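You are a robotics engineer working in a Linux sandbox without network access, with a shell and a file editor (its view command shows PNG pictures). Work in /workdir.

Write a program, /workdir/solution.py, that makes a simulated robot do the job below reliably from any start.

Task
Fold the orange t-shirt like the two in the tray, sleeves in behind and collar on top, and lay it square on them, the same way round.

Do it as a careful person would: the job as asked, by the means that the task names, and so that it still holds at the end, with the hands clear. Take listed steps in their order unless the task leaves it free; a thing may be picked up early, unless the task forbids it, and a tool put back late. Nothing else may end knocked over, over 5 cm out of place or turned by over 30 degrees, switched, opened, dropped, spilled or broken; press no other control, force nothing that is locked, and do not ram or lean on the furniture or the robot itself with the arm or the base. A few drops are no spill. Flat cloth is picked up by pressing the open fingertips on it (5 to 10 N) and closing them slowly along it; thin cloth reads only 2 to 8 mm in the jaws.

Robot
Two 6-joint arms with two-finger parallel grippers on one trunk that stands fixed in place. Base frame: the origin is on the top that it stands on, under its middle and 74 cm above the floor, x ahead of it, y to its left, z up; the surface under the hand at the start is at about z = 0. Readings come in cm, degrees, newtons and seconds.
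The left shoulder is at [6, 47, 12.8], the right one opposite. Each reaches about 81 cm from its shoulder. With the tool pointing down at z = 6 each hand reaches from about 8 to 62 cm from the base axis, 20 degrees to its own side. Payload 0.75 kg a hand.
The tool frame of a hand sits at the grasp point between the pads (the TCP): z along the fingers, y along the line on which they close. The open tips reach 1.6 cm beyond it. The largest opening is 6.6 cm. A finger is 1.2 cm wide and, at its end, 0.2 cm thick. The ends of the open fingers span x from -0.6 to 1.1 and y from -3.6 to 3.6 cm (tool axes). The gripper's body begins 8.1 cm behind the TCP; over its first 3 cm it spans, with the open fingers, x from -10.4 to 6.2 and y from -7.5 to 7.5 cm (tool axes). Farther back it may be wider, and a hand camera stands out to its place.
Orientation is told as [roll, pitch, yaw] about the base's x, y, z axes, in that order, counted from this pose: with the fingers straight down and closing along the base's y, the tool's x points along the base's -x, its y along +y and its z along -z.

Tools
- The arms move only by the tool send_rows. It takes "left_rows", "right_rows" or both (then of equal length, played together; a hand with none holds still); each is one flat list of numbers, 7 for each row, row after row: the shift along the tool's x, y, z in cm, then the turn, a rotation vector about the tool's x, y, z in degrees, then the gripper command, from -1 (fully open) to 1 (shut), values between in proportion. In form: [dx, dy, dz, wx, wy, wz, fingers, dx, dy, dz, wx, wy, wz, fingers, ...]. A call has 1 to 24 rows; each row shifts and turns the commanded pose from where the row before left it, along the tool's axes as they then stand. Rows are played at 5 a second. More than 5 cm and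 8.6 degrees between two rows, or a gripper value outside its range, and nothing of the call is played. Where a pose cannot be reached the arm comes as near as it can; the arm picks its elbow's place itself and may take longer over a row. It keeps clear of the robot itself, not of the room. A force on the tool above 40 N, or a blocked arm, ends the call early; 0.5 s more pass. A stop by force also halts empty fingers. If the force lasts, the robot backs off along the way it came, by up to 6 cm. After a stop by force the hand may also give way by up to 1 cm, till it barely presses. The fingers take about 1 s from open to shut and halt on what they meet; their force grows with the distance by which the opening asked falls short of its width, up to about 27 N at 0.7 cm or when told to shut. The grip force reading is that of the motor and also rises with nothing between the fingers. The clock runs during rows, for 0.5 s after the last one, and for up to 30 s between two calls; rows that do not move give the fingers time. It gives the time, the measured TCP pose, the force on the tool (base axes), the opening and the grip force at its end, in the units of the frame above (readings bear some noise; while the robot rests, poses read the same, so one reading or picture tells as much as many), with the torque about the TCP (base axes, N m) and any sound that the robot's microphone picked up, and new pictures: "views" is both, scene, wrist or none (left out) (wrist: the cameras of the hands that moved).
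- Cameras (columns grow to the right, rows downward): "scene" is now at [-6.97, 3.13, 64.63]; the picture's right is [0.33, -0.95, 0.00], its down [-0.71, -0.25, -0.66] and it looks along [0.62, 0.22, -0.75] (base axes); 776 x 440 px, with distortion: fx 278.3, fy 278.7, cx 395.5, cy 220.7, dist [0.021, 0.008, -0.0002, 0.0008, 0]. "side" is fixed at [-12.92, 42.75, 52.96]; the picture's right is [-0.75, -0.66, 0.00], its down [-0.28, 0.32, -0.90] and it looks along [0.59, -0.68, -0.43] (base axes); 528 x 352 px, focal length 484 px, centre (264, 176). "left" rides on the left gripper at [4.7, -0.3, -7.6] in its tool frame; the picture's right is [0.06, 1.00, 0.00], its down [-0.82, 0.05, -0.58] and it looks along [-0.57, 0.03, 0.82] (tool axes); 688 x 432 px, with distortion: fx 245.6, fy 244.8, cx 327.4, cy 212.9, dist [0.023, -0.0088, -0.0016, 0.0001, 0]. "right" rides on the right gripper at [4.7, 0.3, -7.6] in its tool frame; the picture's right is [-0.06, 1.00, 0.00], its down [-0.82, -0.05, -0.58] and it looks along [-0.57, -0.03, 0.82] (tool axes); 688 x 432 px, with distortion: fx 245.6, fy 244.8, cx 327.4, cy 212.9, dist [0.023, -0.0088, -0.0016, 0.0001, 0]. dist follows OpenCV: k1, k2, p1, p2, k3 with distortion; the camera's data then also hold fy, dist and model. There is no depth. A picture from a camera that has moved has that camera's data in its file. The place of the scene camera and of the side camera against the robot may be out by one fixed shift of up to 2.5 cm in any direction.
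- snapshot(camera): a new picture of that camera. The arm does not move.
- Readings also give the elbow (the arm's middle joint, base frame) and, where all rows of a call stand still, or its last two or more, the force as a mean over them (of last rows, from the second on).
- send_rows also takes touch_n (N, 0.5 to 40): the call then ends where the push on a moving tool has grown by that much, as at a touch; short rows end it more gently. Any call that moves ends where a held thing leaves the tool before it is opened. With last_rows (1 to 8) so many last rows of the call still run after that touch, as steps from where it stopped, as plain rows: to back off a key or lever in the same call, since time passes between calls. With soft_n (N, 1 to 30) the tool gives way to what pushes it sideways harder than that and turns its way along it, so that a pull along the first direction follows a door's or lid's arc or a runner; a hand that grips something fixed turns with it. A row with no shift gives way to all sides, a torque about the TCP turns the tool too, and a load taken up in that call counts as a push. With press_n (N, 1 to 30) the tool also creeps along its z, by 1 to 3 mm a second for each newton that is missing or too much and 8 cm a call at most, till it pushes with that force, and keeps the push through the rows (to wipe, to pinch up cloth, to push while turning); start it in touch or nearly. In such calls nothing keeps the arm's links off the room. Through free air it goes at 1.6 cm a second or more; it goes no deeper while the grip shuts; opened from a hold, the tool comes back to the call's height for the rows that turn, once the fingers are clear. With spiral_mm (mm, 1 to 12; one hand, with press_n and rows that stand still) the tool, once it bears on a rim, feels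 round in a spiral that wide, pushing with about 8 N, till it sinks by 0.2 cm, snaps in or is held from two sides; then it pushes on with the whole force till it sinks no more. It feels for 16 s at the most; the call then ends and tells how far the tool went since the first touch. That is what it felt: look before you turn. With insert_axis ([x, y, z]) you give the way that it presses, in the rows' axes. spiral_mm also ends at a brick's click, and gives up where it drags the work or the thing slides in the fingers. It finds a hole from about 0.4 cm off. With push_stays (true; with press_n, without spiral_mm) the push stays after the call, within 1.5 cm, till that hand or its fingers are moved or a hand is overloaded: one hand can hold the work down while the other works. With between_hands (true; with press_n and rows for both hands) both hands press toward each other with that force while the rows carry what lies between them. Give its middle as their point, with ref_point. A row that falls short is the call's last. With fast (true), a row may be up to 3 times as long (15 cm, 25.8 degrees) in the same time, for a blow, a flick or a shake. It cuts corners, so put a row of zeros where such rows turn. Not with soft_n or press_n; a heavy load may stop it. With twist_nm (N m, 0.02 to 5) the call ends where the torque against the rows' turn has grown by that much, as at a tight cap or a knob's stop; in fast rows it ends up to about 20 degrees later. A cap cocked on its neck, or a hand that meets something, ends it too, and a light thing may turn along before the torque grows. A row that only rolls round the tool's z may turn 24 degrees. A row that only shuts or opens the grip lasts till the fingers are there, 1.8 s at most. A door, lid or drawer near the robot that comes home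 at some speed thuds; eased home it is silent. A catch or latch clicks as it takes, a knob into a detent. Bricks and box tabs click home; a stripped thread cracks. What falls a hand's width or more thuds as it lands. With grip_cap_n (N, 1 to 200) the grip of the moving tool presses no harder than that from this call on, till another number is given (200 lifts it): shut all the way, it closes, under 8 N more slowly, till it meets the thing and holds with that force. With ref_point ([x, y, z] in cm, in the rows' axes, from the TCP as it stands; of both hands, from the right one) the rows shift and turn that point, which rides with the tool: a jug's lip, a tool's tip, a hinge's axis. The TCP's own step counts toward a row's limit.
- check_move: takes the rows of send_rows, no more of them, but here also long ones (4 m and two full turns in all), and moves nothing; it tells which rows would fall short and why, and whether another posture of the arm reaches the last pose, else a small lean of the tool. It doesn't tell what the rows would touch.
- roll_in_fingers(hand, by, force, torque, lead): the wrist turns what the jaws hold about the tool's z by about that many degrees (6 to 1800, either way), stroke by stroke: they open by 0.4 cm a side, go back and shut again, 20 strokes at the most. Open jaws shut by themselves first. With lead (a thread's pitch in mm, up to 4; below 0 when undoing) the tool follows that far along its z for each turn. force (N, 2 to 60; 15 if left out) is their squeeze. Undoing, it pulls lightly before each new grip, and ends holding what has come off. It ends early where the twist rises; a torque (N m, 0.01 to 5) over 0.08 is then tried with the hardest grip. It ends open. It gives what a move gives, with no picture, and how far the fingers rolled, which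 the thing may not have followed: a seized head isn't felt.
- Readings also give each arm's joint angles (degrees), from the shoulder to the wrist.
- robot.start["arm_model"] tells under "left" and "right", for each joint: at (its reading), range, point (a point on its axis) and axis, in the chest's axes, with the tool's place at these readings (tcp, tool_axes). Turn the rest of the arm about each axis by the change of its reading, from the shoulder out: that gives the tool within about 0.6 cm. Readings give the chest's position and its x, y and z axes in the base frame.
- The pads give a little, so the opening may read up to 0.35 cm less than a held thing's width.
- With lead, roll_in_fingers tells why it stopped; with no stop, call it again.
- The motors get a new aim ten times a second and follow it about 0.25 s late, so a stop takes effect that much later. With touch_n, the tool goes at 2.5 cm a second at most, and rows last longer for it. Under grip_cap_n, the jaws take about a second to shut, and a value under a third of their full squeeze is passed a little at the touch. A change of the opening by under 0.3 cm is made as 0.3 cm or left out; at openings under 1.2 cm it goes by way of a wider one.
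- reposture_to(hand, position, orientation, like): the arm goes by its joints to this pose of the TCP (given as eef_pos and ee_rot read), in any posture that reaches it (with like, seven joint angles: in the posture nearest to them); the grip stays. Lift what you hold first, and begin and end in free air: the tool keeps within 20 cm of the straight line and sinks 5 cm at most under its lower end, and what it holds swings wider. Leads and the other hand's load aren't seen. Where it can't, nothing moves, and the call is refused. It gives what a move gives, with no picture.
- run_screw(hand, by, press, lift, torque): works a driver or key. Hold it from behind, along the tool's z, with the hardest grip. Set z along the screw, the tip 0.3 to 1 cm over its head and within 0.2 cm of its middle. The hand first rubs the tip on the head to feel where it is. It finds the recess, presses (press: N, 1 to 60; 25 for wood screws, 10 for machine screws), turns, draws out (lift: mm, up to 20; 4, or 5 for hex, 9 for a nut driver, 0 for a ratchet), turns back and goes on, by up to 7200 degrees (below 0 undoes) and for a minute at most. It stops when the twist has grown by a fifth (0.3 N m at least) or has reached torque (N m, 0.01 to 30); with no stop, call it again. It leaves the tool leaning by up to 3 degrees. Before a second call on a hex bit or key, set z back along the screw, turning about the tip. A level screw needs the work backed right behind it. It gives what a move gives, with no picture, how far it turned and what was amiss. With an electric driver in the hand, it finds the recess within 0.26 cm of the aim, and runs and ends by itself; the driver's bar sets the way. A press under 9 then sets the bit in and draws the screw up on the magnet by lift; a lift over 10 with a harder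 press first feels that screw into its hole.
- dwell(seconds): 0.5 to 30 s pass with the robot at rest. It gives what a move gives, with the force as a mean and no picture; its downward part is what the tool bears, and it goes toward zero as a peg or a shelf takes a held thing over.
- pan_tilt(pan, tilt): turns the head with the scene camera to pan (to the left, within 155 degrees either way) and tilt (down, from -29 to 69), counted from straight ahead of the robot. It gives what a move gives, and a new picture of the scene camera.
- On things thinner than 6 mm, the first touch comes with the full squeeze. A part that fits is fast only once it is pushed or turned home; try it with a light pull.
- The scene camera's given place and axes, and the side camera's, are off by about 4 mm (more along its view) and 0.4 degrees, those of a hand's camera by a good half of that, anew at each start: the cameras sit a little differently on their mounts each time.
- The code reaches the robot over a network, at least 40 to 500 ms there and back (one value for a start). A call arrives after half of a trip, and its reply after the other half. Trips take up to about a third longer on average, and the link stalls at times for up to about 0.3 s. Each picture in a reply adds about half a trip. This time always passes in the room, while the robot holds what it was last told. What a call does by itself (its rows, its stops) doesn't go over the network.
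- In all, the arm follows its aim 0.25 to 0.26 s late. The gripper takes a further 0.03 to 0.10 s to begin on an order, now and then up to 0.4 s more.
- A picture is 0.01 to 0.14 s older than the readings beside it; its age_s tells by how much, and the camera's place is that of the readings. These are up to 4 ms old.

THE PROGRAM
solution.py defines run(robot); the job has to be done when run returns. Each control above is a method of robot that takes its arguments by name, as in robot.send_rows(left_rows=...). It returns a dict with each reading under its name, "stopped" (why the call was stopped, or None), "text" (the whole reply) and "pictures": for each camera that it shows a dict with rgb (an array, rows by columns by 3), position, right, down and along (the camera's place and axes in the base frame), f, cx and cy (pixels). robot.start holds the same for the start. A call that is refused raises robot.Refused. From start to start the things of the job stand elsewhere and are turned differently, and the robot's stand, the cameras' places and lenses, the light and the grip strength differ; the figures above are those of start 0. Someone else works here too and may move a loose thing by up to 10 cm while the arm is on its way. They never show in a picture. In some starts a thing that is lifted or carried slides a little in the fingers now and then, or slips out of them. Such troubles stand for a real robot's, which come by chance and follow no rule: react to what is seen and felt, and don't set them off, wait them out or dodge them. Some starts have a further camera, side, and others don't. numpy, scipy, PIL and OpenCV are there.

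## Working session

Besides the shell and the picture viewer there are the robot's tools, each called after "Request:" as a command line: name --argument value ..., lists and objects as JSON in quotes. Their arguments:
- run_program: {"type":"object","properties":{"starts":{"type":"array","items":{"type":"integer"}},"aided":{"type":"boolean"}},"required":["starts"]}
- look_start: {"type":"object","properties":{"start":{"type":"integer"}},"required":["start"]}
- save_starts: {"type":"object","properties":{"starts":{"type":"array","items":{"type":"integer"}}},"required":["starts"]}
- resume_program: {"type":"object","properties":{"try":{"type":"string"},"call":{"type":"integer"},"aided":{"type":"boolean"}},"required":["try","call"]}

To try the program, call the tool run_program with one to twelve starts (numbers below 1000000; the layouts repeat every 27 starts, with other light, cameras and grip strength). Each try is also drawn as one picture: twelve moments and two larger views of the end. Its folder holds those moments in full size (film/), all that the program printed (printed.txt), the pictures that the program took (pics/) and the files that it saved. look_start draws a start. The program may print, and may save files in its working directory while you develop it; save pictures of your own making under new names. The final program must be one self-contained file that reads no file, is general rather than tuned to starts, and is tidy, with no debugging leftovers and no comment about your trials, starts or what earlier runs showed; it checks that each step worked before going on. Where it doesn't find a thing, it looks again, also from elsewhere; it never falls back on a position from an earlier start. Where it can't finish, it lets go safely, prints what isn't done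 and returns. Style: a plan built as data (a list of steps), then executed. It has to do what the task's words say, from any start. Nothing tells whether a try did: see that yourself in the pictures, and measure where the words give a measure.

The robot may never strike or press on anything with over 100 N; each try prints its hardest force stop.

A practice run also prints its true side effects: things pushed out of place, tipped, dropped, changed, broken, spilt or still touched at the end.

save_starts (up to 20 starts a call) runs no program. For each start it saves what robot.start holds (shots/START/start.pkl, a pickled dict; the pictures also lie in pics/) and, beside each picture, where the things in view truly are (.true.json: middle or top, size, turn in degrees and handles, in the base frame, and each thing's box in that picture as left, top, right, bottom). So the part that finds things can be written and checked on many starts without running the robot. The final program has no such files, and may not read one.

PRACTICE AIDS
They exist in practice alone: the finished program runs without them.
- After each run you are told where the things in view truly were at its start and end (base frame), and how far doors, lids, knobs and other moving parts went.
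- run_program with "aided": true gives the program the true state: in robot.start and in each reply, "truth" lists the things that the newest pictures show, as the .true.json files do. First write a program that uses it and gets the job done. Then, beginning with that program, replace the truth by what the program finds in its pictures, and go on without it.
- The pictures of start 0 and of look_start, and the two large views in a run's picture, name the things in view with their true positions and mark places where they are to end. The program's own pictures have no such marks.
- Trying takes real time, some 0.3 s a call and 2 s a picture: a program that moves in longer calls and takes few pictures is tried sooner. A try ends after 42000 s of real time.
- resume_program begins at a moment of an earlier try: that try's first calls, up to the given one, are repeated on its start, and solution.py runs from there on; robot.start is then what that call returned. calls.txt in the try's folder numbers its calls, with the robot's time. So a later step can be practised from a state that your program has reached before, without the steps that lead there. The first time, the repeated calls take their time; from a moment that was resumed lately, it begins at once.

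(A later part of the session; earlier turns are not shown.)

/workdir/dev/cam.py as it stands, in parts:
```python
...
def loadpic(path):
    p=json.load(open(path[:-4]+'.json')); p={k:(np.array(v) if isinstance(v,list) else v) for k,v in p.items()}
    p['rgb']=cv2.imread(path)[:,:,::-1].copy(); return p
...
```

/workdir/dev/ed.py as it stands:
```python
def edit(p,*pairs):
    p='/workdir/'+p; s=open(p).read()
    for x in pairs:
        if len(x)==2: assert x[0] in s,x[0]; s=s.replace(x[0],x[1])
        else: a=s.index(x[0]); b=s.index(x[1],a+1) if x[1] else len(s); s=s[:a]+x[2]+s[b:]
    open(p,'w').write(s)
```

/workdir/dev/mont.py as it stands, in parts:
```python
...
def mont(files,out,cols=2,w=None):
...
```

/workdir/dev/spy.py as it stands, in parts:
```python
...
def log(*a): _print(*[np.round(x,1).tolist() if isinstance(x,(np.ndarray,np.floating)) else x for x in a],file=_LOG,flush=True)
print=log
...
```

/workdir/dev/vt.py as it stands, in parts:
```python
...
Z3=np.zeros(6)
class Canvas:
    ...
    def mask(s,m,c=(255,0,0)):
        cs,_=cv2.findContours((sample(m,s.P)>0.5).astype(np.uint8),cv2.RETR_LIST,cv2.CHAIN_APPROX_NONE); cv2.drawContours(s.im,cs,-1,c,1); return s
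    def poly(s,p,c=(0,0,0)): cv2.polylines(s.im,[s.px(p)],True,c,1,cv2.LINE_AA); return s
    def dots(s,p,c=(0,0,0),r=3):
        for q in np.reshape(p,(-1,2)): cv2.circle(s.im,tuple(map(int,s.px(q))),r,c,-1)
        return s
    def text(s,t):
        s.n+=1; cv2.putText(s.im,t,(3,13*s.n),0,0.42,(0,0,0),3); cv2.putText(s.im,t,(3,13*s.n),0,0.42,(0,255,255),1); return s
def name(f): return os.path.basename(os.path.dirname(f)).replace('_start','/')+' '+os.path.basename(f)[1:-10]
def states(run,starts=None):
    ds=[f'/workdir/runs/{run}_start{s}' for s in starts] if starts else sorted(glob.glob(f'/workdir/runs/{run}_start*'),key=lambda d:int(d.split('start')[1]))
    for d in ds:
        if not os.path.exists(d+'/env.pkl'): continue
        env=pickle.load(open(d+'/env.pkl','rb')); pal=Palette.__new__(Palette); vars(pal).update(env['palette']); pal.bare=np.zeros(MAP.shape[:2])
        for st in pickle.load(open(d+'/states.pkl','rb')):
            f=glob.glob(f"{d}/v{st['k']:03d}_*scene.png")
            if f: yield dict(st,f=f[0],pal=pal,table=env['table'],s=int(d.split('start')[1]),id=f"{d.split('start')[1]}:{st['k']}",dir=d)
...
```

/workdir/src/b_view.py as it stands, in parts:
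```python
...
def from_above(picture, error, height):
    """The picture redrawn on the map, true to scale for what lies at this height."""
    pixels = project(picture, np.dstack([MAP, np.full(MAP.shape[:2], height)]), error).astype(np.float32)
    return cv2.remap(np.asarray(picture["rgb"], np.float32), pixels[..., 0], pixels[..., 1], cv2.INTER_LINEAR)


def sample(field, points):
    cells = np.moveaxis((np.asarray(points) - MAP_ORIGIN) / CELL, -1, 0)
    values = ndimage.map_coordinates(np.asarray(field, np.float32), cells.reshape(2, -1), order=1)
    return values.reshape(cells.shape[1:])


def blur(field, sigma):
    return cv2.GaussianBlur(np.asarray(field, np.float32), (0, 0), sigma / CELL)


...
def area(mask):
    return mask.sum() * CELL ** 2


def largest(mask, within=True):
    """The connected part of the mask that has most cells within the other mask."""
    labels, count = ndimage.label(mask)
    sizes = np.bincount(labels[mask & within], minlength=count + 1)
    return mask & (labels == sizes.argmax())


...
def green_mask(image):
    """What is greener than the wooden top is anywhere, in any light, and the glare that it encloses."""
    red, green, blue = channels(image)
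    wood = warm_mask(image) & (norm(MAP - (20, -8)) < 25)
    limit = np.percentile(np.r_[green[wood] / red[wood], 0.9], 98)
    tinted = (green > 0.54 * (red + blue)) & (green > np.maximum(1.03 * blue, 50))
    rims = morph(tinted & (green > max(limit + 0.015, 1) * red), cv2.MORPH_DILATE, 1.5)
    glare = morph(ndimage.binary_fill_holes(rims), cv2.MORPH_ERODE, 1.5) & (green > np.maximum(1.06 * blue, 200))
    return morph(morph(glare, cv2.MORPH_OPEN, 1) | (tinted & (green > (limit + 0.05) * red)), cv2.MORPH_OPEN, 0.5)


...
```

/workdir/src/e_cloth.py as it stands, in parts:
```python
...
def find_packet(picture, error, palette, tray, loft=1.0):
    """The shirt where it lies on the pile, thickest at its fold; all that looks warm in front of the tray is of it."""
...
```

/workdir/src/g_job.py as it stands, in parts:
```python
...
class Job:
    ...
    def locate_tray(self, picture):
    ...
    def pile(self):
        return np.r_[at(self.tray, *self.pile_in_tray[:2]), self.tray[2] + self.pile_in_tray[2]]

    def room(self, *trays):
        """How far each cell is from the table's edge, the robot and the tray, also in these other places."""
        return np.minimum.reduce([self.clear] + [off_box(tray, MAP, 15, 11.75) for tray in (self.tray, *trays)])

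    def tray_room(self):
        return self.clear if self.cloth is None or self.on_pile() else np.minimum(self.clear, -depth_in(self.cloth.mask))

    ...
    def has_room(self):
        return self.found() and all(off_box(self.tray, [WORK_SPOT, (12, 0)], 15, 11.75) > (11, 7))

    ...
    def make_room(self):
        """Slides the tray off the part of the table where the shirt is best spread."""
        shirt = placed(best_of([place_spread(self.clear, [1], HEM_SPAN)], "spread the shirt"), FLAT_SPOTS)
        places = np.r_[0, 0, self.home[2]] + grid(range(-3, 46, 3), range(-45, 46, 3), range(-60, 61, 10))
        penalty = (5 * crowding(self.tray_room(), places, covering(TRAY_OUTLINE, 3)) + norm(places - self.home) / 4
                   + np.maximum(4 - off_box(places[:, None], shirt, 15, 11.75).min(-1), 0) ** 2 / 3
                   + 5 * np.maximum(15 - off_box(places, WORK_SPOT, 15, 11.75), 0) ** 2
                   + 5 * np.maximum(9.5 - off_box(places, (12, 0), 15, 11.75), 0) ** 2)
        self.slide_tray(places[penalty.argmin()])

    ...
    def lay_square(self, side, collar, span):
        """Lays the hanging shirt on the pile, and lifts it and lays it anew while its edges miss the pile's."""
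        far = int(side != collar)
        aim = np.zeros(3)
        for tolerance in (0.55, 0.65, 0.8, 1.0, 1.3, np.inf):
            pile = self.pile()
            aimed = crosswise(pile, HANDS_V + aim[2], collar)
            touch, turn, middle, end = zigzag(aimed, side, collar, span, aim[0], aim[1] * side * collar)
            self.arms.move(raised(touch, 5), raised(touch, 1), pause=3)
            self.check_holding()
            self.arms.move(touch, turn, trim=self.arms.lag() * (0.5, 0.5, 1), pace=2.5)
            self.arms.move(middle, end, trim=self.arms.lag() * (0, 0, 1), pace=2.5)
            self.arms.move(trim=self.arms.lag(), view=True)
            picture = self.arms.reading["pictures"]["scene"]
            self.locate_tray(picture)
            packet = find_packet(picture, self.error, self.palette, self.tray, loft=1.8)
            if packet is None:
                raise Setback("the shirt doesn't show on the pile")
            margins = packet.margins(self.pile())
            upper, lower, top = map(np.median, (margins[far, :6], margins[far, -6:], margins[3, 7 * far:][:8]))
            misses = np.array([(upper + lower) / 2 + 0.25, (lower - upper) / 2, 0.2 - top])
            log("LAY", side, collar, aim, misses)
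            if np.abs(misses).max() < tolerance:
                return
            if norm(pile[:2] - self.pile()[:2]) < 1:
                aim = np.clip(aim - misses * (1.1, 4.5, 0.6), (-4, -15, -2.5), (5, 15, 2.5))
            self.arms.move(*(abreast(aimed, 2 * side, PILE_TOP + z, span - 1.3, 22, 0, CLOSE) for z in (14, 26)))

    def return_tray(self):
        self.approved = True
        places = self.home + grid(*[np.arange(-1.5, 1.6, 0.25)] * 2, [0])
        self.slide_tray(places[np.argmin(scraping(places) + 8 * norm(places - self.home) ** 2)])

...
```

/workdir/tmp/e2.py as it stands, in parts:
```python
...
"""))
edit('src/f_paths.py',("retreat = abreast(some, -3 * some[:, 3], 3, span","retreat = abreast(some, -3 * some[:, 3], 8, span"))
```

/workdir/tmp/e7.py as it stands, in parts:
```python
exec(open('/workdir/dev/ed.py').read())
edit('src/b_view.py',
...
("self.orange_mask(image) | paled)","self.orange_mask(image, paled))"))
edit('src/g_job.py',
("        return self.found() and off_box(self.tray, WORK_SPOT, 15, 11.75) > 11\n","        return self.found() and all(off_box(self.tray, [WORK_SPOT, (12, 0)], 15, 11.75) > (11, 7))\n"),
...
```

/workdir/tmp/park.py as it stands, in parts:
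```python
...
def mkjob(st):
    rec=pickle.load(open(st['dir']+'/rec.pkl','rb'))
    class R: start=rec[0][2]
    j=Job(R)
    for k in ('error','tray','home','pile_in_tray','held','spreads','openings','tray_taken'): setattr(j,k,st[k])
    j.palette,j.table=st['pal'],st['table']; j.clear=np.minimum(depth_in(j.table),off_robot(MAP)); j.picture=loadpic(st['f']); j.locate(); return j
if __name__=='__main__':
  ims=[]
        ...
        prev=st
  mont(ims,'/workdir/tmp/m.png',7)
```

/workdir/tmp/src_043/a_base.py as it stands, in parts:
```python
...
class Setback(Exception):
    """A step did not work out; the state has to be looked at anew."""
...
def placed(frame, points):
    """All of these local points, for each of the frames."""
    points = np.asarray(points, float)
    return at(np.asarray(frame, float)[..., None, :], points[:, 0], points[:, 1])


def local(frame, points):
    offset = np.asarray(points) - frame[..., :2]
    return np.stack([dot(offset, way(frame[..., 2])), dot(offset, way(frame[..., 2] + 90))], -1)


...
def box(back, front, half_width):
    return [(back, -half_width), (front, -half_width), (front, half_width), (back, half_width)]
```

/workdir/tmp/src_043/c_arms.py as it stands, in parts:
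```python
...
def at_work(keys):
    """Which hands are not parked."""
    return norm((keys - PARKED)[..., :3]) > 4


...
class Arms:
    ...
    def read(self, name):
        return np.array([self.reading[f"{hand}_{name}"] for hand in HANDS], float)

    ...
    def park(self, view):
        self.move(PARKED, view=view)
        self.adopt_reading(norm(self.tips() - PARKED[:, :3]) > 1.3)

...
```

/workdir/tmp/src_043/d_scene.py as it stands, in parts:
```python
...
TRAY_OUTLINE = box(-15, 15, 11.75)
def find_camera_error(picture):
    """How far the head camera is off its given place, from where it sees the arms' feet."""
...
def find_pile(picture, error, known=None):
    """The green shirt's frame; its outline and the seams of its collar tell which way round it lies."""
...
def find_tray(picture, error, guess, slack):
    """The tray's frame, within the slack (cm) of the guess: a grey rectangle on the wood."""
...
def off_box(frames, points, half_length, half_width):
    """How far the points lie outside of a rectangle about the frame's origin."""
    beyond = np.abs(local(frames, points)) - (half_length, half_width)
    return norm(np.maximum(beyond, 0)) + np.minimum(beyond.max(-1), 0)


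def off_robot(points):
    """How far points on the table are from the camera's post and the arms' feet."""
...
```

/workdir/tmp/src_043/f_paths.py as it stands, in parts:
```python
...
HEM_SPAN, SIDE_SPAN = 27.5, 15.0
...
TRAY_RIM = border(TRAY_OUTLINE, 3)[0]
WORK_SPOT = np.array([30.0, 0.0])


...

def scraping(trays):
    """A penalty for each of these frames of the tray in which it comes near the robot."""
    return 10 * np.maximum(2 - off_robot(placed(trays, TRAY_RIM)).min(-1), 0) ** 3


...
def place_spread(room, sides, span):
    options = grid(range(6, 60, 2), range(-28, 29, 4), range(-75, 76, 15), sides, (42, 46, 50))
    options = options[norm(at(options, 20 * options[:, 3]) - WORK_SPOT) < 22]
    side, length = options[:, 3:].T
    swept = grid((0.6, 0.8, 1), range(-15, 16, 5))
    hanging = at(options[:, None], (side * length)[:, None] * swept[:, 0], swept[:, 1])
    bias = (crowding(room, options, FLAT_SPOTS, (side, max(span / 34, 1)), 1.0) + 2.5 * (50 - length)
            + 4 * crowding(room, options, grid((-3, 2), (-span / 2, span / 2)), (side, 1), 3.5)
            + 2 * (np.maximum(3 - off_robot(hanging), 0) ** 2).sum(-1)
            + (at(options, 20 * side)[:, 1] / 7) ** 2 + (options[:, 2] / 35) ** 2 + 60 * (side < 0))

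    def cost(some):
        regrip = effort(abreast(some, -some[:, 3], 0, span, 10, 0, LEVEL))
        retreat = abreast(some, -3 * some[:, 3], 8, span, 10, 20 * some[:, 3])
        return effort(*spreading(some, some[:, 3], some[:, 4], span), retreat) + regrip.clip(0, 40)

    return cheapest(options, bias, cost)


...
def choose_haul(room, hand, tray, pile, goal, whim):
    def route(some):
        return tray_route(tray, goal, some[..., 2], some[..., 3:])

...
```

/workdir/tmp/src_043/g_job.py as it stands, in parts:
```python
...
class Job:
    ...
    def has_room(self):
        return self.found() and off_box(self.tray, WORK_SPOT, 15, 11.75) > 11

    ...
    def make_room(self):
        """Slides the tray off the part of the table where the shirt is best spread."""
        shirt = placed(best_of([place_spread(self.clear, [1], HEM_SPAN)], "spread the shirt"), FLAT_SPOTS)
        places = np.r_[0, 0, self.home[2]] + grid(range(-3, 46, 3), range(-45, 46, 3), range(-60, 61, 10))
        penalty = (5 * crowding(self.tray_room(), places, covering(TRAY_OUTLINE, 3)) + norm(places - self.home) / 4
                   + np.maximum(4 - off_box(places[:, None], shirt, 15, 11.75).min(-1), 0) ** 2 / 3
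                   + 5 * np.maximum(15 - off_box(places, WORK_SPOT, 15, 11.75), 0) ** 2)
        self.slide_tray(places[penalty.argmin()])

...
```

```bash
cd /workdir; cat > tmp/e8.py <<'E'
exec(open('/workdir/dev/ed.py').read())
edit('src/g_job.py',
("        far = int(side != collar)\n        aim = np.zeros(3)\n","        aim = np.array([0.7, 2 - 1.5 * collar, -0.3 * collar])\n"),
("            picture = self.arms.reading[\"pictures\"][\"scene\"]\n            self.locate_tray","            if np.abs(misses).max() < tolerance:",'''            misses = self.misses(self.arms.reading["pictures"]["scene"], int(side != collar))
            log("LAY", side, collar, aim, misses)
'''),
("(1.1, 4.5, 0.6)","(1, 5, 0.9)"),
("    def return_tray(self):",'''    def misses(self, picture, far):
        """By how much the laid side (0 left, 1 right) lies too far out, askew, and toward the pile's fold."""
        self.locate_tray(picture)
        packet = find_packet(picture, self.error, self.palette, self.tray, loft=1.8)
        if packet is None:
            raise Setback("the shirt doesn't show on the pile")
        margins = packet.margins(self.pile())
        upper, lower = np.median([margins[far, :6], margins[far, -6:]], -1)
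        fold, top = np.median(margins[2:, 7 * far:7 * far + 8], -1)
        parallax = local(self.pile(), picture["position"][:2])[0] / 65
        return np.array([(upper + lower) / 2 + 0.25, (lower - upper) / 2, 0.3 * fold - 0.55 * top + parallax + 0.15])

    def return_tray(self):'''))
E
python3 tmp/e8.py; ls runs/043_start147/film; for s in 141 143 145 147 165 161 188; do grep -B2 -A1 "^Setback" runs/043_start$s/log.txt | cut -c1-260 | sed "s/^/$s: /"; done
```

```text
00_0s.png
01_16s.png
02_32s.png
03_43s.png
04_59s.png
05_80s.png
06_103s.png
07_122s.png
08_141s.png
09_154s.png
10_176s.png
11_191s.png
141: 29 pinch.shut t=84.7 |l 23.5,13.8,0.5 F8 w0.14 |r 24.9,-12.5,0.3 F7 w0.32
141: 30 attempt.fold_half t=88.5 |l 28.1,4.8,26.9 F5 w0.1 |r 51.9,-9.3,26.4 F-8 w0.31
141: Setback while trying to fold its lower half behind: a hand has no hold on the shirt
141: 31 attempt.let_go t=90.0 |l 28.1,4.8,26.6 F4 w3.98 |r 51.9,-9.3,26.4 F-5 w0.31
143: 25 pinch.press t=70.2 |l 37.9,14.0,0.4 F11 w3.93 |r 10.7,10.5,-0.3 F16 w4.03
143: 26 pinch.shut t=72.5 |l 37.7,14.9,0.2 F16 w0.0 |r 10.9,10.5,-0.3 F14 w0.32
143: Setback while trying to spread the shirt, front up: a hand has no hold on the shirt
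143: 27 let_go.release t=74.7 |l 37.8,14.8,0.2 F2 w2.55 |r 10.8,10.6,-0.3 F9 w2.58
145: 23 pinch.press t=59.8 |l 11.1,1.5,1.0 F23 w4.11 |r 11.9,-24.1,0.5 F12 w4.03
145: 24 pinch.shut t=60.7 |l 11.1,1.3,1.0 F-1 w3.55 |r 11.8,-24.1,0.4 F0 w1.07 !! stopped in row 1 (left hand): the force on the tool passed its limit at 46 N (the readings are from after the stop); the commanded pose is now the measured one 
145: Setback while trying to spread the shirt, front up: stopped in row 1 (left hand): the force on the tool passed its limit at 46 N (the readings are from after the stop); the commanded pose is now the measured one
145: 25 let_go.release t=62.1 |l 11.1,1.3,1.1 F-0 w2.66 |r 11.9,-24.1,0.4 F2 w2.63
147: 67 slide_tray.release t=185.0 |l 18.1,37.4,0.3 F-3 w2.38
147: 68 slide_tray.release t=186.0 |l 17.9,37.6,0.7 F-8 w2.36 !! None left hand out of reach, approached as far as the arm can: row 1 (row 1: the arm would meet the robot's body; short by 0.4 cm and 0.0 degrees)
147: Setback while trying to put the tray back: a hand fell short of its place
147: 69 let_go.release t=187.4 |l 17.9,37.5,0.8 F-8 w2.64
165: 37 pinch.press t=95.2 |l 51.2,15.6,0.2 F15 w3.91 |r 39.7,-12.0,0.7 F17 w3.95
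165: 38 pinch.shut t=97.2 |l 51.2,15.5,0.2 F11 w0.06 |r 39.4,-11.5,0.7 F13 w0.38
165: Setback while trying to open the shirt out until its hem shows: a hand has no hold on the shirt
165: 39 let_go.release t=98.8 |l 51.2,15.5,0.2 F-0 w2.64 |r 39.5,-11.6,0.7 F7 w2.55
165: --
165: 46 open_out.hang_by_two t=119.3 |l 18.4,19.1,23.4 F4 w0.34 |r 36.3,-11.0,22.5 F2 w0.34
165: 47 open_out.hang_by_two t=122.6 |l -0.9,7.9,2.3 F1 w0.34 |r 16.3,-22.8,2.1 F0 w0.34 !! stopped in row 14 (left hand): the force on the tool passed its limit at 40 N (the readings are from after the stop); the commanded pose is now the measured one 
165: Setback while trying to open the shirt out until its hem shows: stopped in row 14 (left hand): the force on the tool passed its limit at 40 N (the readings are from after the stop); the commanded pose is now the measured one
165: 48 let_go.release t=124.0 |l -0.9,8.0,2.2 F2 w2.64 |r 16.3,-22.8,2.1 F-1 w2.64
161: 52 slide_tray.shut t=144.3 |r -7.7,-22.5,0.6 F13 w0.43
161: 53 draw_tray.slide_tray t=148.2 cpu=0.5 |r 14.7,-28.9,0.5 F8 w0.38 !! None right hand out of reach, approached as far as the arm can: row 14 (row 14: the arm would meet the robot's body; short by 1.0 cm and 3.0 degrees)
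161: Setback while trying to draw the tray within reach of both hands: a hand fell short of its place
161: 54 let_go.release t=149.2 |r 14.7,-29.1,0.4 F6 w2.59
188: 49 slide_tray.shut t=142.0 |r -7.6,-22.6,0.6 F11 w0.44
188: 50 draw_tray.slide_tray t=145.9 |r 14.9,-28.8,0.5 F11 w0.41 !! None right hand out of reach, approached as far as the arm can: row 14 (row 14: the arm would meet the robot's body; short by 0.7 cm and 2.0 degrees)
188: Setback while trying to draw the tray within reach of both hands: a hand fell short of its place
188: 51 let_go.release t=146.9 |r 14.9,-29.1,0.4 F4 w2.63
```

View /workdir/runs/043_start147/film.png

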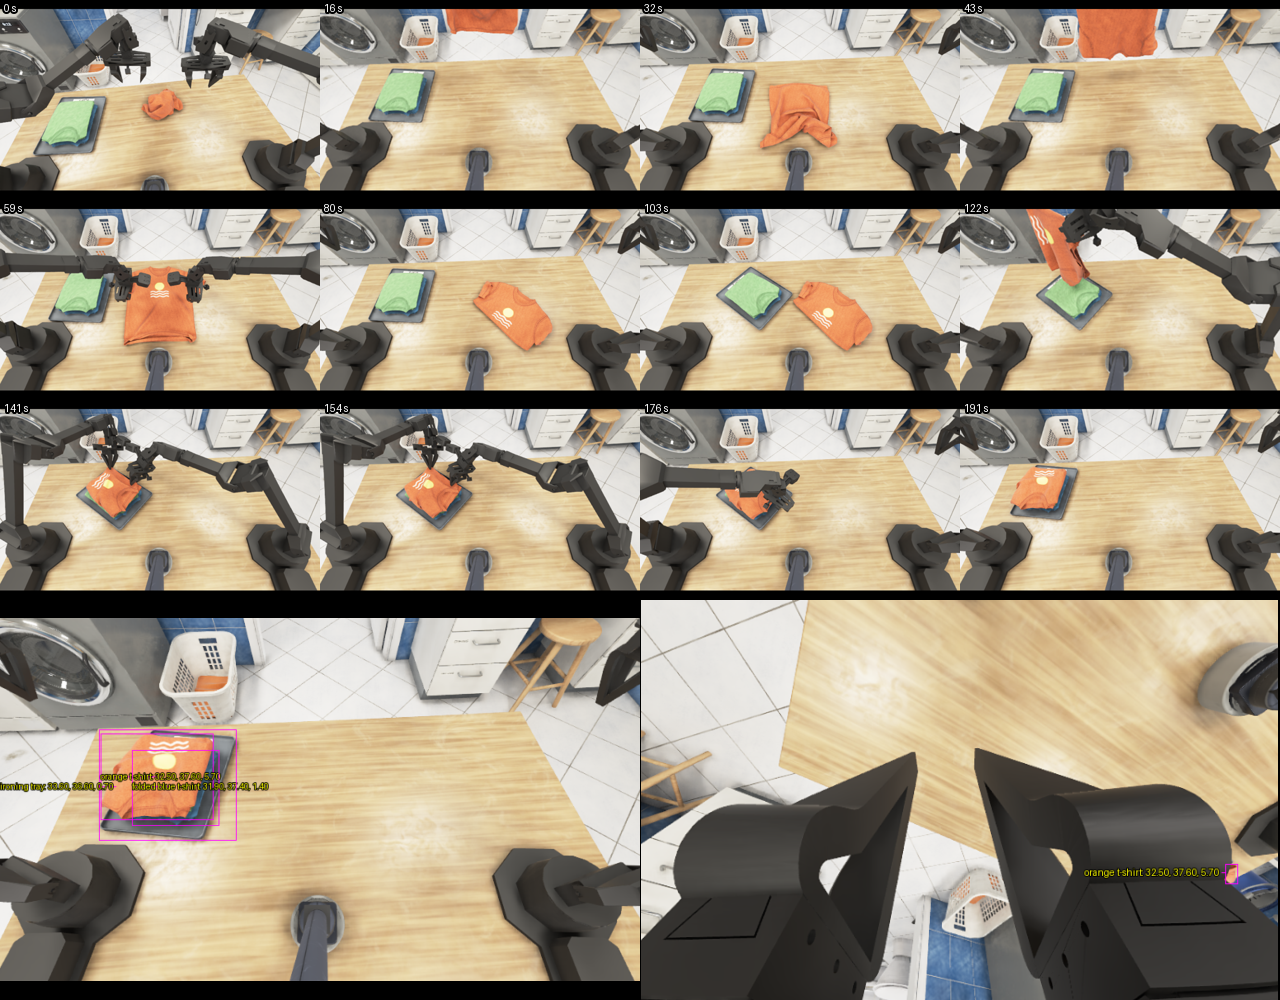

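```bash
cd /workdir; cat > tmp/e9.py <<'E'
exec(open('/workdir/dev/ed.py').read())
edit('src/f_paths.py',
("""    side, length = options[:, 3:].T
""","""    options = options[off_robot(placed(options, box(-3, 3, span / 2))).min(-1) > 4.5]
    side, length = options[:, 3:].T
"""),
("WORK_SPOT = np.array([30.0, 0.0])\n","WORK_SPOT = np.array([30.0, 0.0])\n"),
("def scraping(trays):",'''def elbow_room(trays):
    """By how much trays in these frames keep off the middle of the table, where the shirt is handled."""
    return (off_box(trays[..., None, :], [WORK_SPOT, (12, 0)], 15, 11.75) - (11, 6.5)).min(-1)


def scraping(trays):'''))
edit('src/g_job.py',
("all(off_box(self.tray, [WORK_SPOT, (12, 0)], 15, 11.75) > (11, 7))","elbow_room(self.tray) > 0"),
("+ 5 * np.maximum(15 - off_box(places, WORK_SPOT, 15, 11.75), 0) ** 2\n                   + 5 * np.maximum(9.5 - off_box(places, (12, 0), 15, 11.75), 0) ** 2)","+ 5 * np.maximum(3 - elbow_room(places), 0) ** 2)"))
E
python3 tmp/e9.py; cat > tmp/p13.py <<'E'
import sys; sys.argv=sys.argv[:1]
exec(open('/workdir/tmp/park.py').read().replace("if __name__=='__main__':","if 0:"))
ims=[]; seen=set()
for run in ('043','042','038','034','033'):
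  for st in states(run):
    if st['act']!='search' or (st['s']%27 in seen and st['s']%27!=13): continue
    seen.add(st['s']%27); print(st['s']%27,round(float(elbow_room(st['tray'])),1),end=' | ')
    if elbow_room(st['tray'])>0: continue
    j=mkjob(st)
    def slide(goal):
        hauls=[choose_haul(j.tray_room(),hand,j.tray,j.pile(),goal,lambda n:np.zeros(n)) for hand in (0,1)]
        cost,(route,keys)=min(hauls,key=lambda h:h[0]); h=int(at_work(keys[0]).argmax())
        c=Canvas(from_above(j.picture,j.error,.7),-24,66,-50,56,3.6,f"{st['id']} h{h} {cost:.0f} {goal}").mask(j.table).poly(placed(route[5],TRAY_OUTLINE),(255,0,0)).poly(placed(goal,TRAY_OUTLINE),(0,0,255)).dots([k[h,:2] for k in keys],(0,0,0),1)
        for tray,col in ((j.tray,(0,0,0)),(goal,(0,140,0))):
            j.tray=tray
            for s in (1,-1):
                cost,p=place_spread(j.room(),[s],HEM_SPAN); c.poly(placed(p,np.array([(-2, -15), (22, -15), (30, -22), (40, -14), (40, 14), (30, 22), (22, 15), (-2, 15)])*(s,1)),col).text(f'{cost:.0f} {p}')
        ims.append(c.im)
    j.slide_tray=slide; j.make_room()
mont(ims,'/workdir/tmp/m.png',5)
E
python3 tmp/p13.py
```

```text
6 13.4 | 8 3.0 | 9 18.8 | 10 2.7 | 11 19.9 | 12 14.6 | 13 -2.3 | 26 3.4 | 3 -18.3 | Traceback (most recent call last):
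  File "/workdir/tmp/p13.py", line 7, in <module>
    seen.add(st['s']%27); print(st['s']%27,round(float(elbow_room(st['tray'])),1),end=' | ')
                                                       ~~~~~~~~~~^^^^^^^^^^^^
  File "/workdir/src/f_paths.py", line 119, in elbow_room
    return (off_box(trays[..., None, :], [WORK_SPOT, (12, 0)], 15, 11.75) - (11, 6.5)).min(-1)
                    ~~~~~^^^^^^^^^^^^^^
TypeError: 'NoneType' object is not subscriptable
```

View /workdir/tmp/m.png

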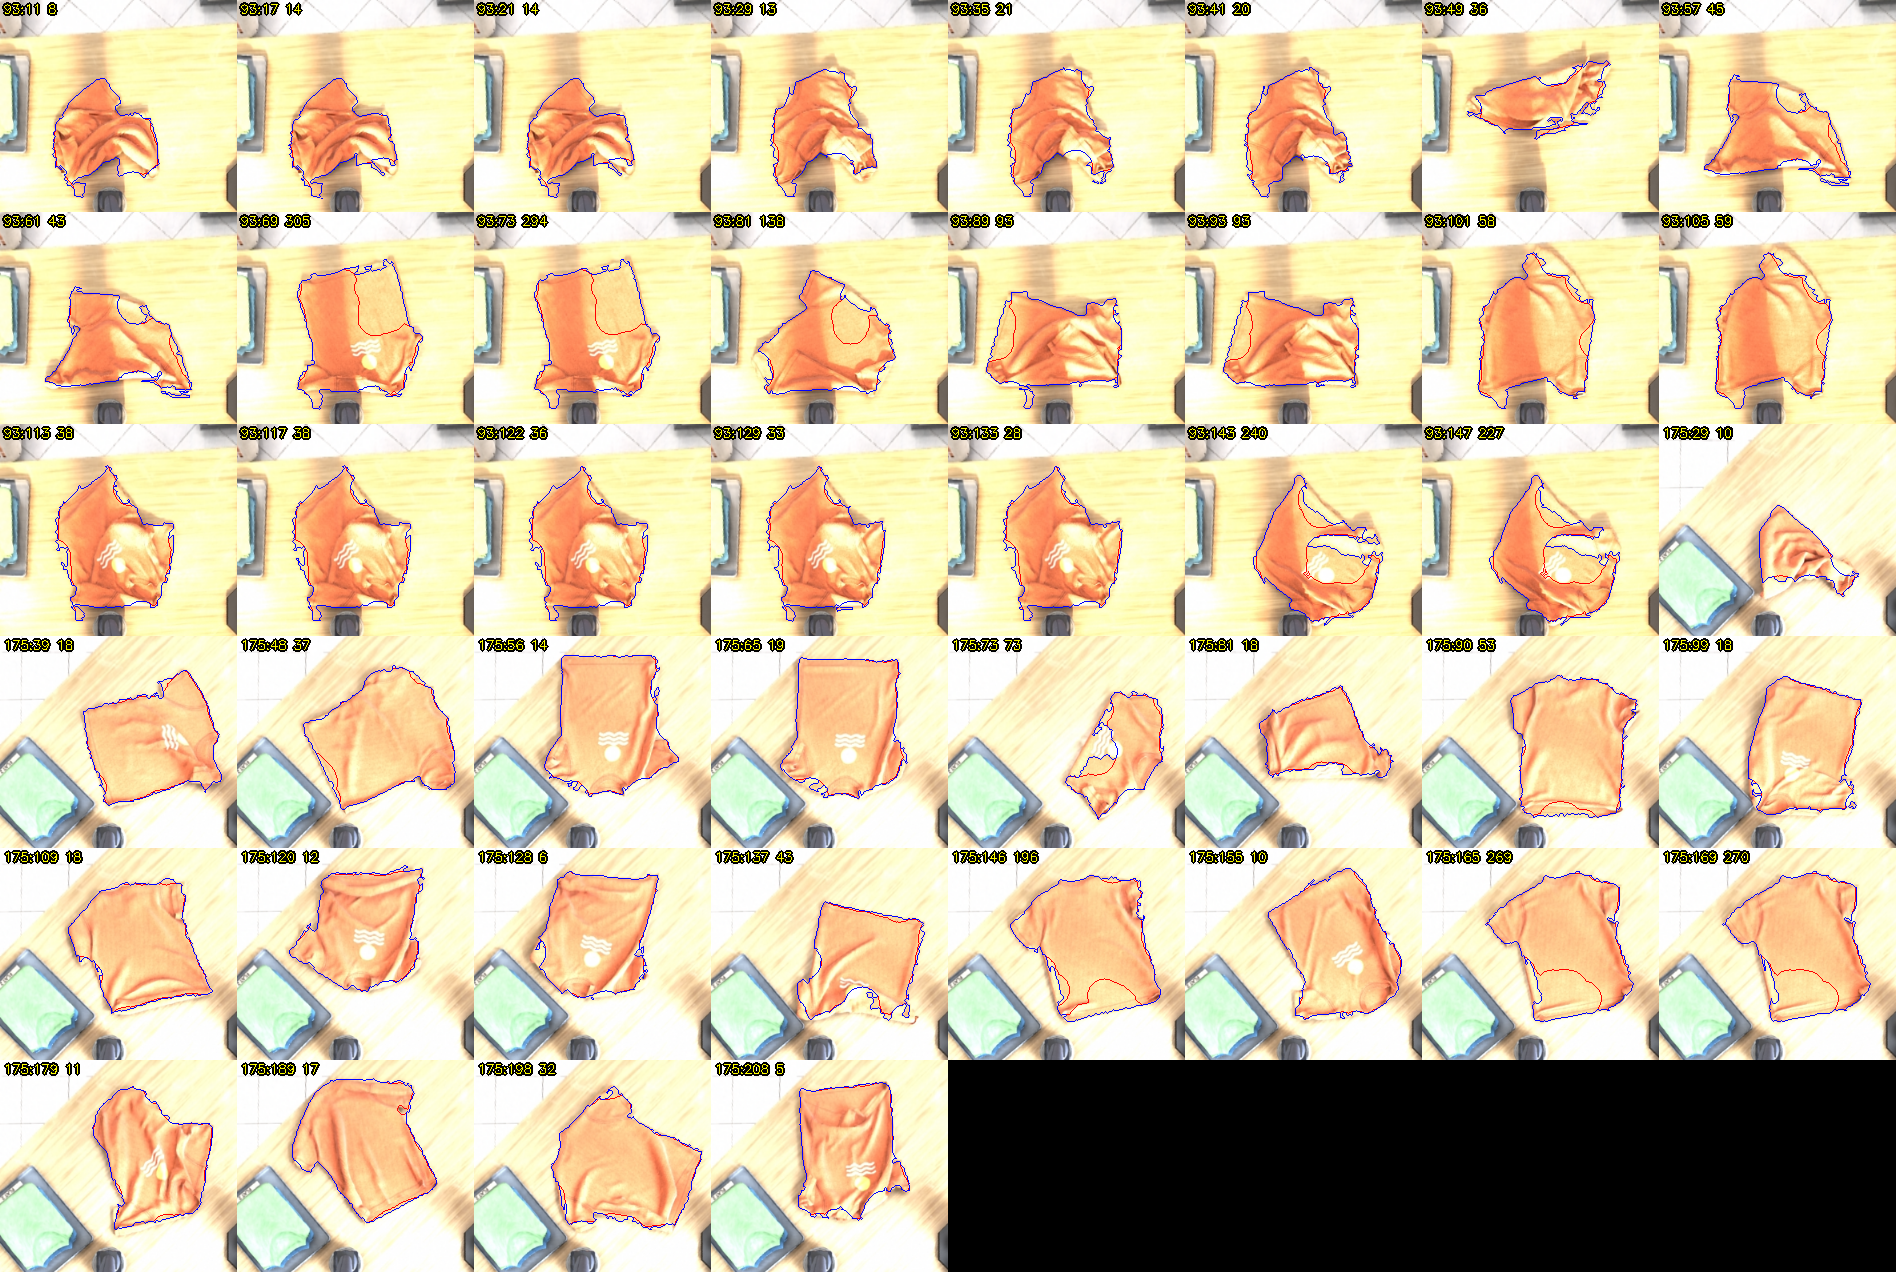

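```bash
cd /workdir; head -24 runs/042_start22/log.txt | cut -c1-140; grep -c ">>> search" runs/04[23]*/log.txt | grep -v ":1$"; sed -i "s/if st\['act'\]!='search' or/if st['tray'] is None or st['act']!='search' or/" tmp/p13.py; python3 tmp/p13.py
```

```text
>>> search
1 look.park t=2.2
2 attempt.look t=3.6
   area 275 frame None hem None flat None halved None tray [38.5, 32.5, 8.7] laid False flaws 
>>> open_out
3 pinch.hover t=8.0 cpu=1.4 |l 30.7,3.6,4.0 F2 w4.0 |r 28.1,-13.9,3.7 F3 w4.0
4 pinch.press t=9.3 |l 30.6,3.5,0.3 F9 w4.0 |r 28.2,-13.7,0.4 F11 w4.0
5 pinch.shut t=10.9 |l 30.6,3.4,0.2 F7 w0.32 |r 28.5,-13.7,0.4 F13 w0.51
6 open_out.hang_by_two t=14.4 |l 47.7,9.8,50.3 F-9 w0.32 |r 47.8,-17.7,50.0 F-10 w0.48
7 open_out.hang_by_two t=19.6 |l 8.5,9.5,1.2 F-1 w0.32 |r 8.4,-17.1,1.7 F2 w0.48
8 hang_by_two.release t=21.2 |l 8.5,9.5,1.1 F0 w3.01 |r 8.2,-17.1,1.7 F3 w2.98
9 hang_by_two.release t=22.7 |l 5.3,9.8,9.3 F-5 w3.01 |r 5.3,-17.7,9.4 F-5 w2.98
10 look.park t=25.3
   area 836 frame [26.2, 12.2, 220.5] hem None flat None halved None tray [38.5, 32.5, 8.7] laid False flaws [31.5, -34.0, 0.0, 10.8, 2.7, 4
>>> open_out
11 pinch.hover t=29.6 cpu=1.2 |l 36.8,8.9,4.1 F3 w4.0 |r 33.0,-16.5,3.6 F4 w3.97
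12 pinch.press t=30.8 |l 36.6,8.5,0.2 F13 w4.03 |r 32.9,-16.3,0.4 F13 w3.97
13 pinch.shut t=32.2 |l 36.5,8.3,0.2 F11 w0.29 |r 32.7,-16.1,0.3 F9 w0.29
14 open_out.hang_by_two t=35.7 |l 47.5,9.9,50.2 F-8 w0.29 |r 47.7,-17.7,49.9 F-11 w0.29
15 open_out.hang_by_two t=41.5 |l 8.5,9.8,0.9 F-2 w0.29 |r 8.4,-18.0,1.4 F-0 w0.29
16 hang_by_two.release t=43.6 |l 8.6,9.7,1.0 F1 w2.98 |r 8.4,-17.8,1.4 F-0 w2.98
17 hang_by_two.release t=45.1 |l 5.4,10.0,9.2 F-4 w2.98 |r 5.3,-18.2,9.3 F-4 w2.98
18 look.park t=47.8
   area 1444 frame [46.4, -6.6, 175.4] hem [[7.5, 9.2], [6.8, -17.8]] flat [46.4, -5.7, 179.1] halved None tray [38.5, 32.5, 8.7] laid False
runs/043_start175/log.txt:4
6 13.4 | 8 3.0 | 9 18.8 | 10 2.7 | 11 19.9 | 12 14.6 | 13 -2.3 | 26 3.4 | 3 -18.3 | 13 -2.5 | 22 8.1 | 0 16.1 | 2 7.3 | 4 13.0 | 5 21.3 | 7 20.2 | 19 13.6 | 23 9.2 | 24 15.3 | 14 7.3 | 15 6.7 | 17 8.0 | 20 14.8 | 25 22.3 | 13 -2.5 | 1 12.1 | 13 -2.5 | 13 -2.6 | 16 14.9 | 
```

View /workdir/tmp/m.png

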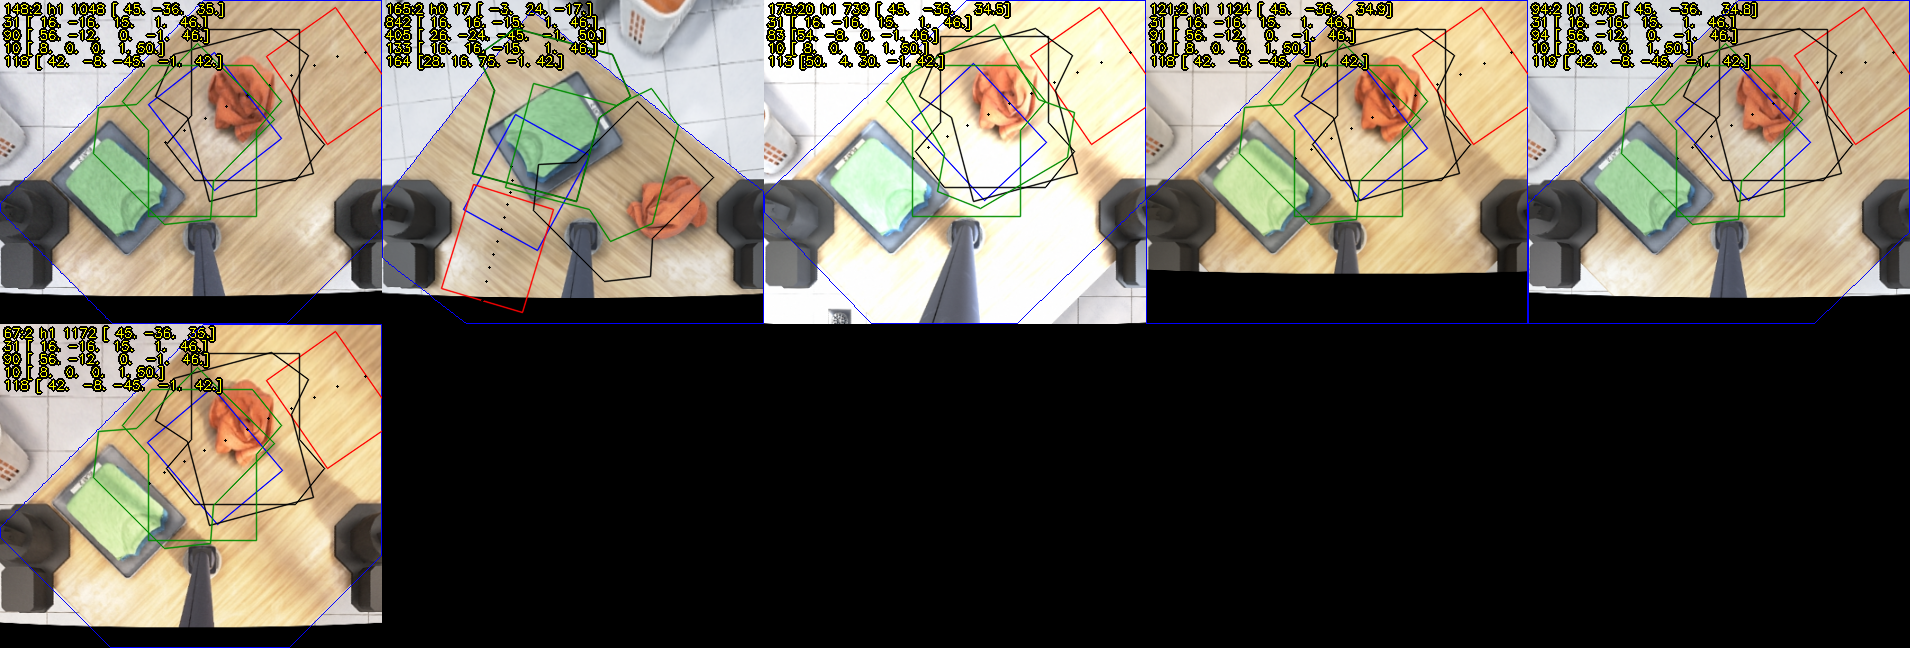

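```bash
cd /workdir; cat > tmp/e10.py <<'E'
exec(open('/workdir/dev/ed.py').read())
edit('src/f_paths.py',("def elbow_room(","def scraping(",""))
edit('src/g_job.py',
("elbow_room(self.tray) > 0","off_box(self.tray, WORK_SPOT, 15, 11.75) > 11"),
("+ 5 * np.maximum(3 - elbow_room(places), 0) ** 2)","+ 5 * np.maximum(15 - off_box(places, WORK_SPOT, 15, 11.75), 0) ** 2)"))
E
python3 tmp/e10.py; grep -A12 ">>> make_room" runs/043_start148/log.txt | grep area | cut -c1-150;  cat > tmp/f175.py <<'E'
exec(open('/workdir/dev/vt.py').read())
ims=[]
for f in sorted(glob.glob('/workdir/runs/043_start175/v0[012]*scene.png'))[:16]:
    p=loadpic(f); e=find_camera_error(p); pile=find_pile(p,Z3 if e is None else e); im=from_above(p,Z3 if e is None else e,4.1); g=ndimage.binary_fill_holes(largest(green_mask(im)))
    print(name(f),e is not None,pile,area(g),pile is not None and find_tray(p,e,pile,3.2))
    if len(ims)<4: ims.append(Canvas(im,-8,36,0,46,8,name(f)).mask(g).im)
mont(ims,'/workdir/tmp/m2.png',4)
p=loadpic(sorted(glob.glob('/workdir/runs/043_start175/v0*scene.png'))[0]); im=from_above(p,find_camera_error(p),4.1)
for q in ((13,22),(16,26),(8,18),(10,25),(18,20),(30,0),(40,-30)): print(q,[round(float(sample(blur(im[...,k],.4),q))) for k in range(3)])
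E
python3 tmp/f175.py; python3 dev/look0.py >/dev/null
```

```text
   area 472 frame [37.4, -42.1, 35.9] hem None flat None halved None tray [45.6, -34.5, 28.9] laid False flaws [-0.1, 0.9, 2.0, 1.0, 0.8, 1.2, 0.6, 0.
043/175 002_attempt.look True None 309.1875 FalseTraceback (most recent call last):
  File "/workdir/tmp/f175.py", line 5, in <module>
    print(name(f),e is not None,pile,area(g),pile is not None and find_tray(p,e,pile,3.2))
                                                                  ~~~~~~~~~^^^^^^^^^^^^^^
  File "/workdir/src/d_scene.py", line 49, in find_tray
    red, _, blue = channels(from_above(picture, error, 1.2))
                            ~~~~~~~~~~^^^^^^^^^^^^^^^^^^^^^
  File "/workdir/src/b_view.py", line 25, in from_above
    pixels = project(picture, np.dstack([MAP, np.full(MAP.shape[:2], height)]), error).astype(np.float32)
             ~~~~~~~^^^^^^^^^^^^^^^^^^^^^^^^^^^^^^^^^^^^^^^^^^^^^^^^^^^^^^^^^^^^^^^^^^
  File "/workdir/src/b_view.py", line 10, in project
    rays = np.asarray(points, float) - picture["position"] - error[:3]
                                                             ~~~~~^^^^
TypeError: 'NoneType' object is not subscriptable
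```

View /workdir/tmp/m2.png

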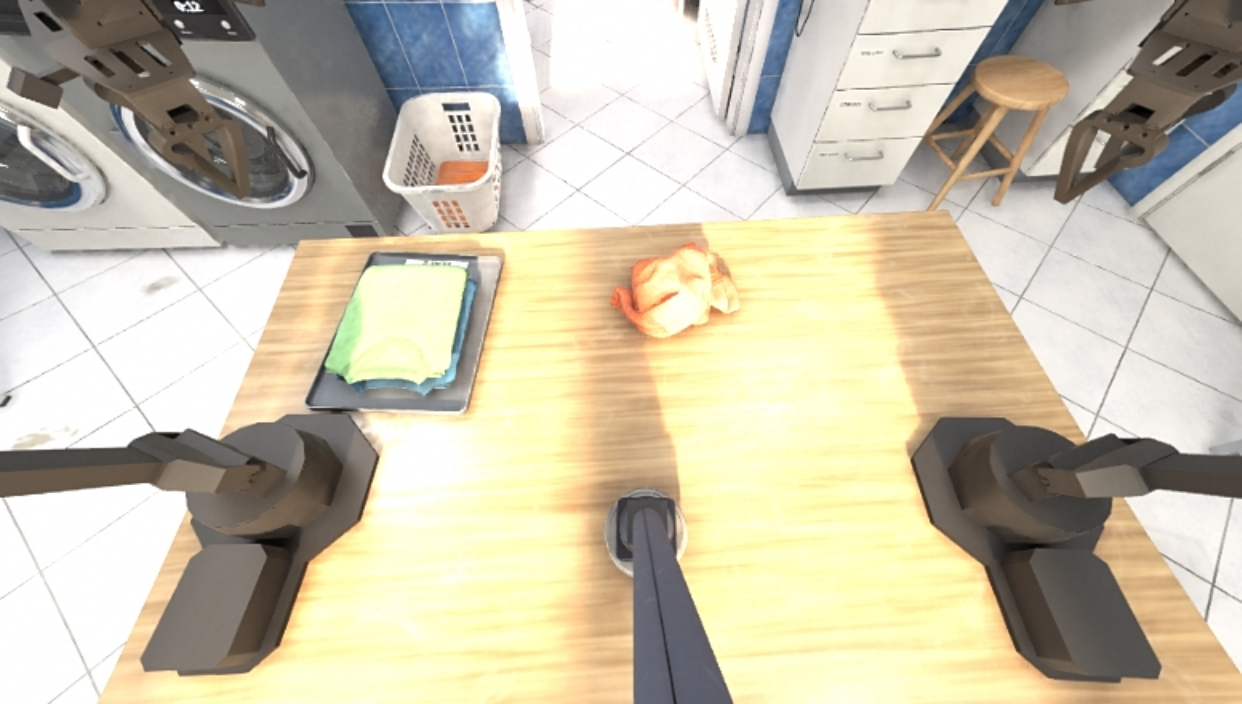

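View /workdir/tmp/m.png

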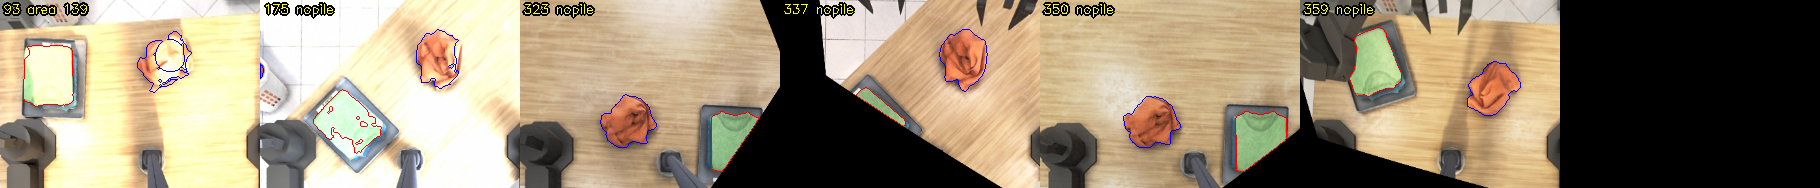

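```bash
cd /workdir; cat > tmp/e11.py <<'E'
exec(open('/workdir/dev/ed.py').read())
edit('src/b_view.py',("    tinted = (green > 0.54 * (red + blue)) & (green > np.maximum(1.03 * blue, 50))\n","    tinted = (green > np.interp(green, (235, 250), (0.54, 0.51)) * (red + blue)) & (green > np.maximum(1.02 * blue, 50))\n"),
("(green > np.maximum(1.06 * blue, 200))","(green > np.maximum(1.03 * blue, 200))"))
E
python3 tmp/e11.py; sed -i 's/pile is not None and find_tray(p,e,pile,3.2)/pile is not None and e is not None and find_tray(p,e,pile,3.2)/' tmp/f175.py; python3 tmp/f175.py; python3 dev/look0.py | cut -c1-20
```

```text
043/175 002_attempt.look True [12.64971642 22.82266642 46.0408263 ] 334.0625 [13.80239347 22.88223482 44.45479218]
043/175 003_attempt.look False [14.41491604 23.88110414 45.80897119] 362.8125 False
043/175 004_attempt.look False None 293.875 False
043/175 005_attempt.look True [12.62229253 22.71859921 46.60912008] 356.8125 [13.73203588 22.89608851 44.37336617]
043/175 007_attempt.look True [12.70900355 22.74895644 46.3729229 ] 356.0625 [13.79875288 22.87178566 44.59156893]
043/175 008_attempt.look False [14.44421973 23.86258396 45.92110036] 363.375 False
043/175 009_attempt.look False None 296.6875 False
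043/175 010_attempt.look True [12.75072666 22.68128801 46.42314155] 357.25 [13.85043559 22.87765639 44.32334849]
043/175 012_attempt.look True [12.68910481 22.75400717 46.42866529] 355.8125 [13.7875545  22.86599033 44.53790503]
043/175 013_attempt.look False [14.43218962 23.86829276 45.87520418] 361.5 False
043/175 014_attempt.look False None 294.125 False
043/175 015_attempt.look True [12.62681026 22.70075658 46.605644  ] 356.6875 [13.73516045 22.89386962 44.38912712]
043/175 017_attempt.look True [12.69663963 22.74666547 46.37290231] 356.0 [13.78646451 22.86095705 44.54373731]
043/175 018_attempt.look False [14.42609392 23.87672064 46.04372419] 362.4375 False
043/175 019_attempt.look False None 293.8125 False
043/175 020_attempt.look True [12.63256374 22.69040389 46.74043063] 356.0 [13.74172812 22.88626097 44.4077602 ]
(13, 22) [214, 254, 216]
(16, 26) [220, 254, 223]
(8, 18) [223, 255, 229]
(10, 25) [220, 254, 225]
(18, 20) [219, 255, 223]
(30, 0) [254, 253, 225]
(40, -30) [255, 255, 226]
228 5 [(175, 13, 254
```

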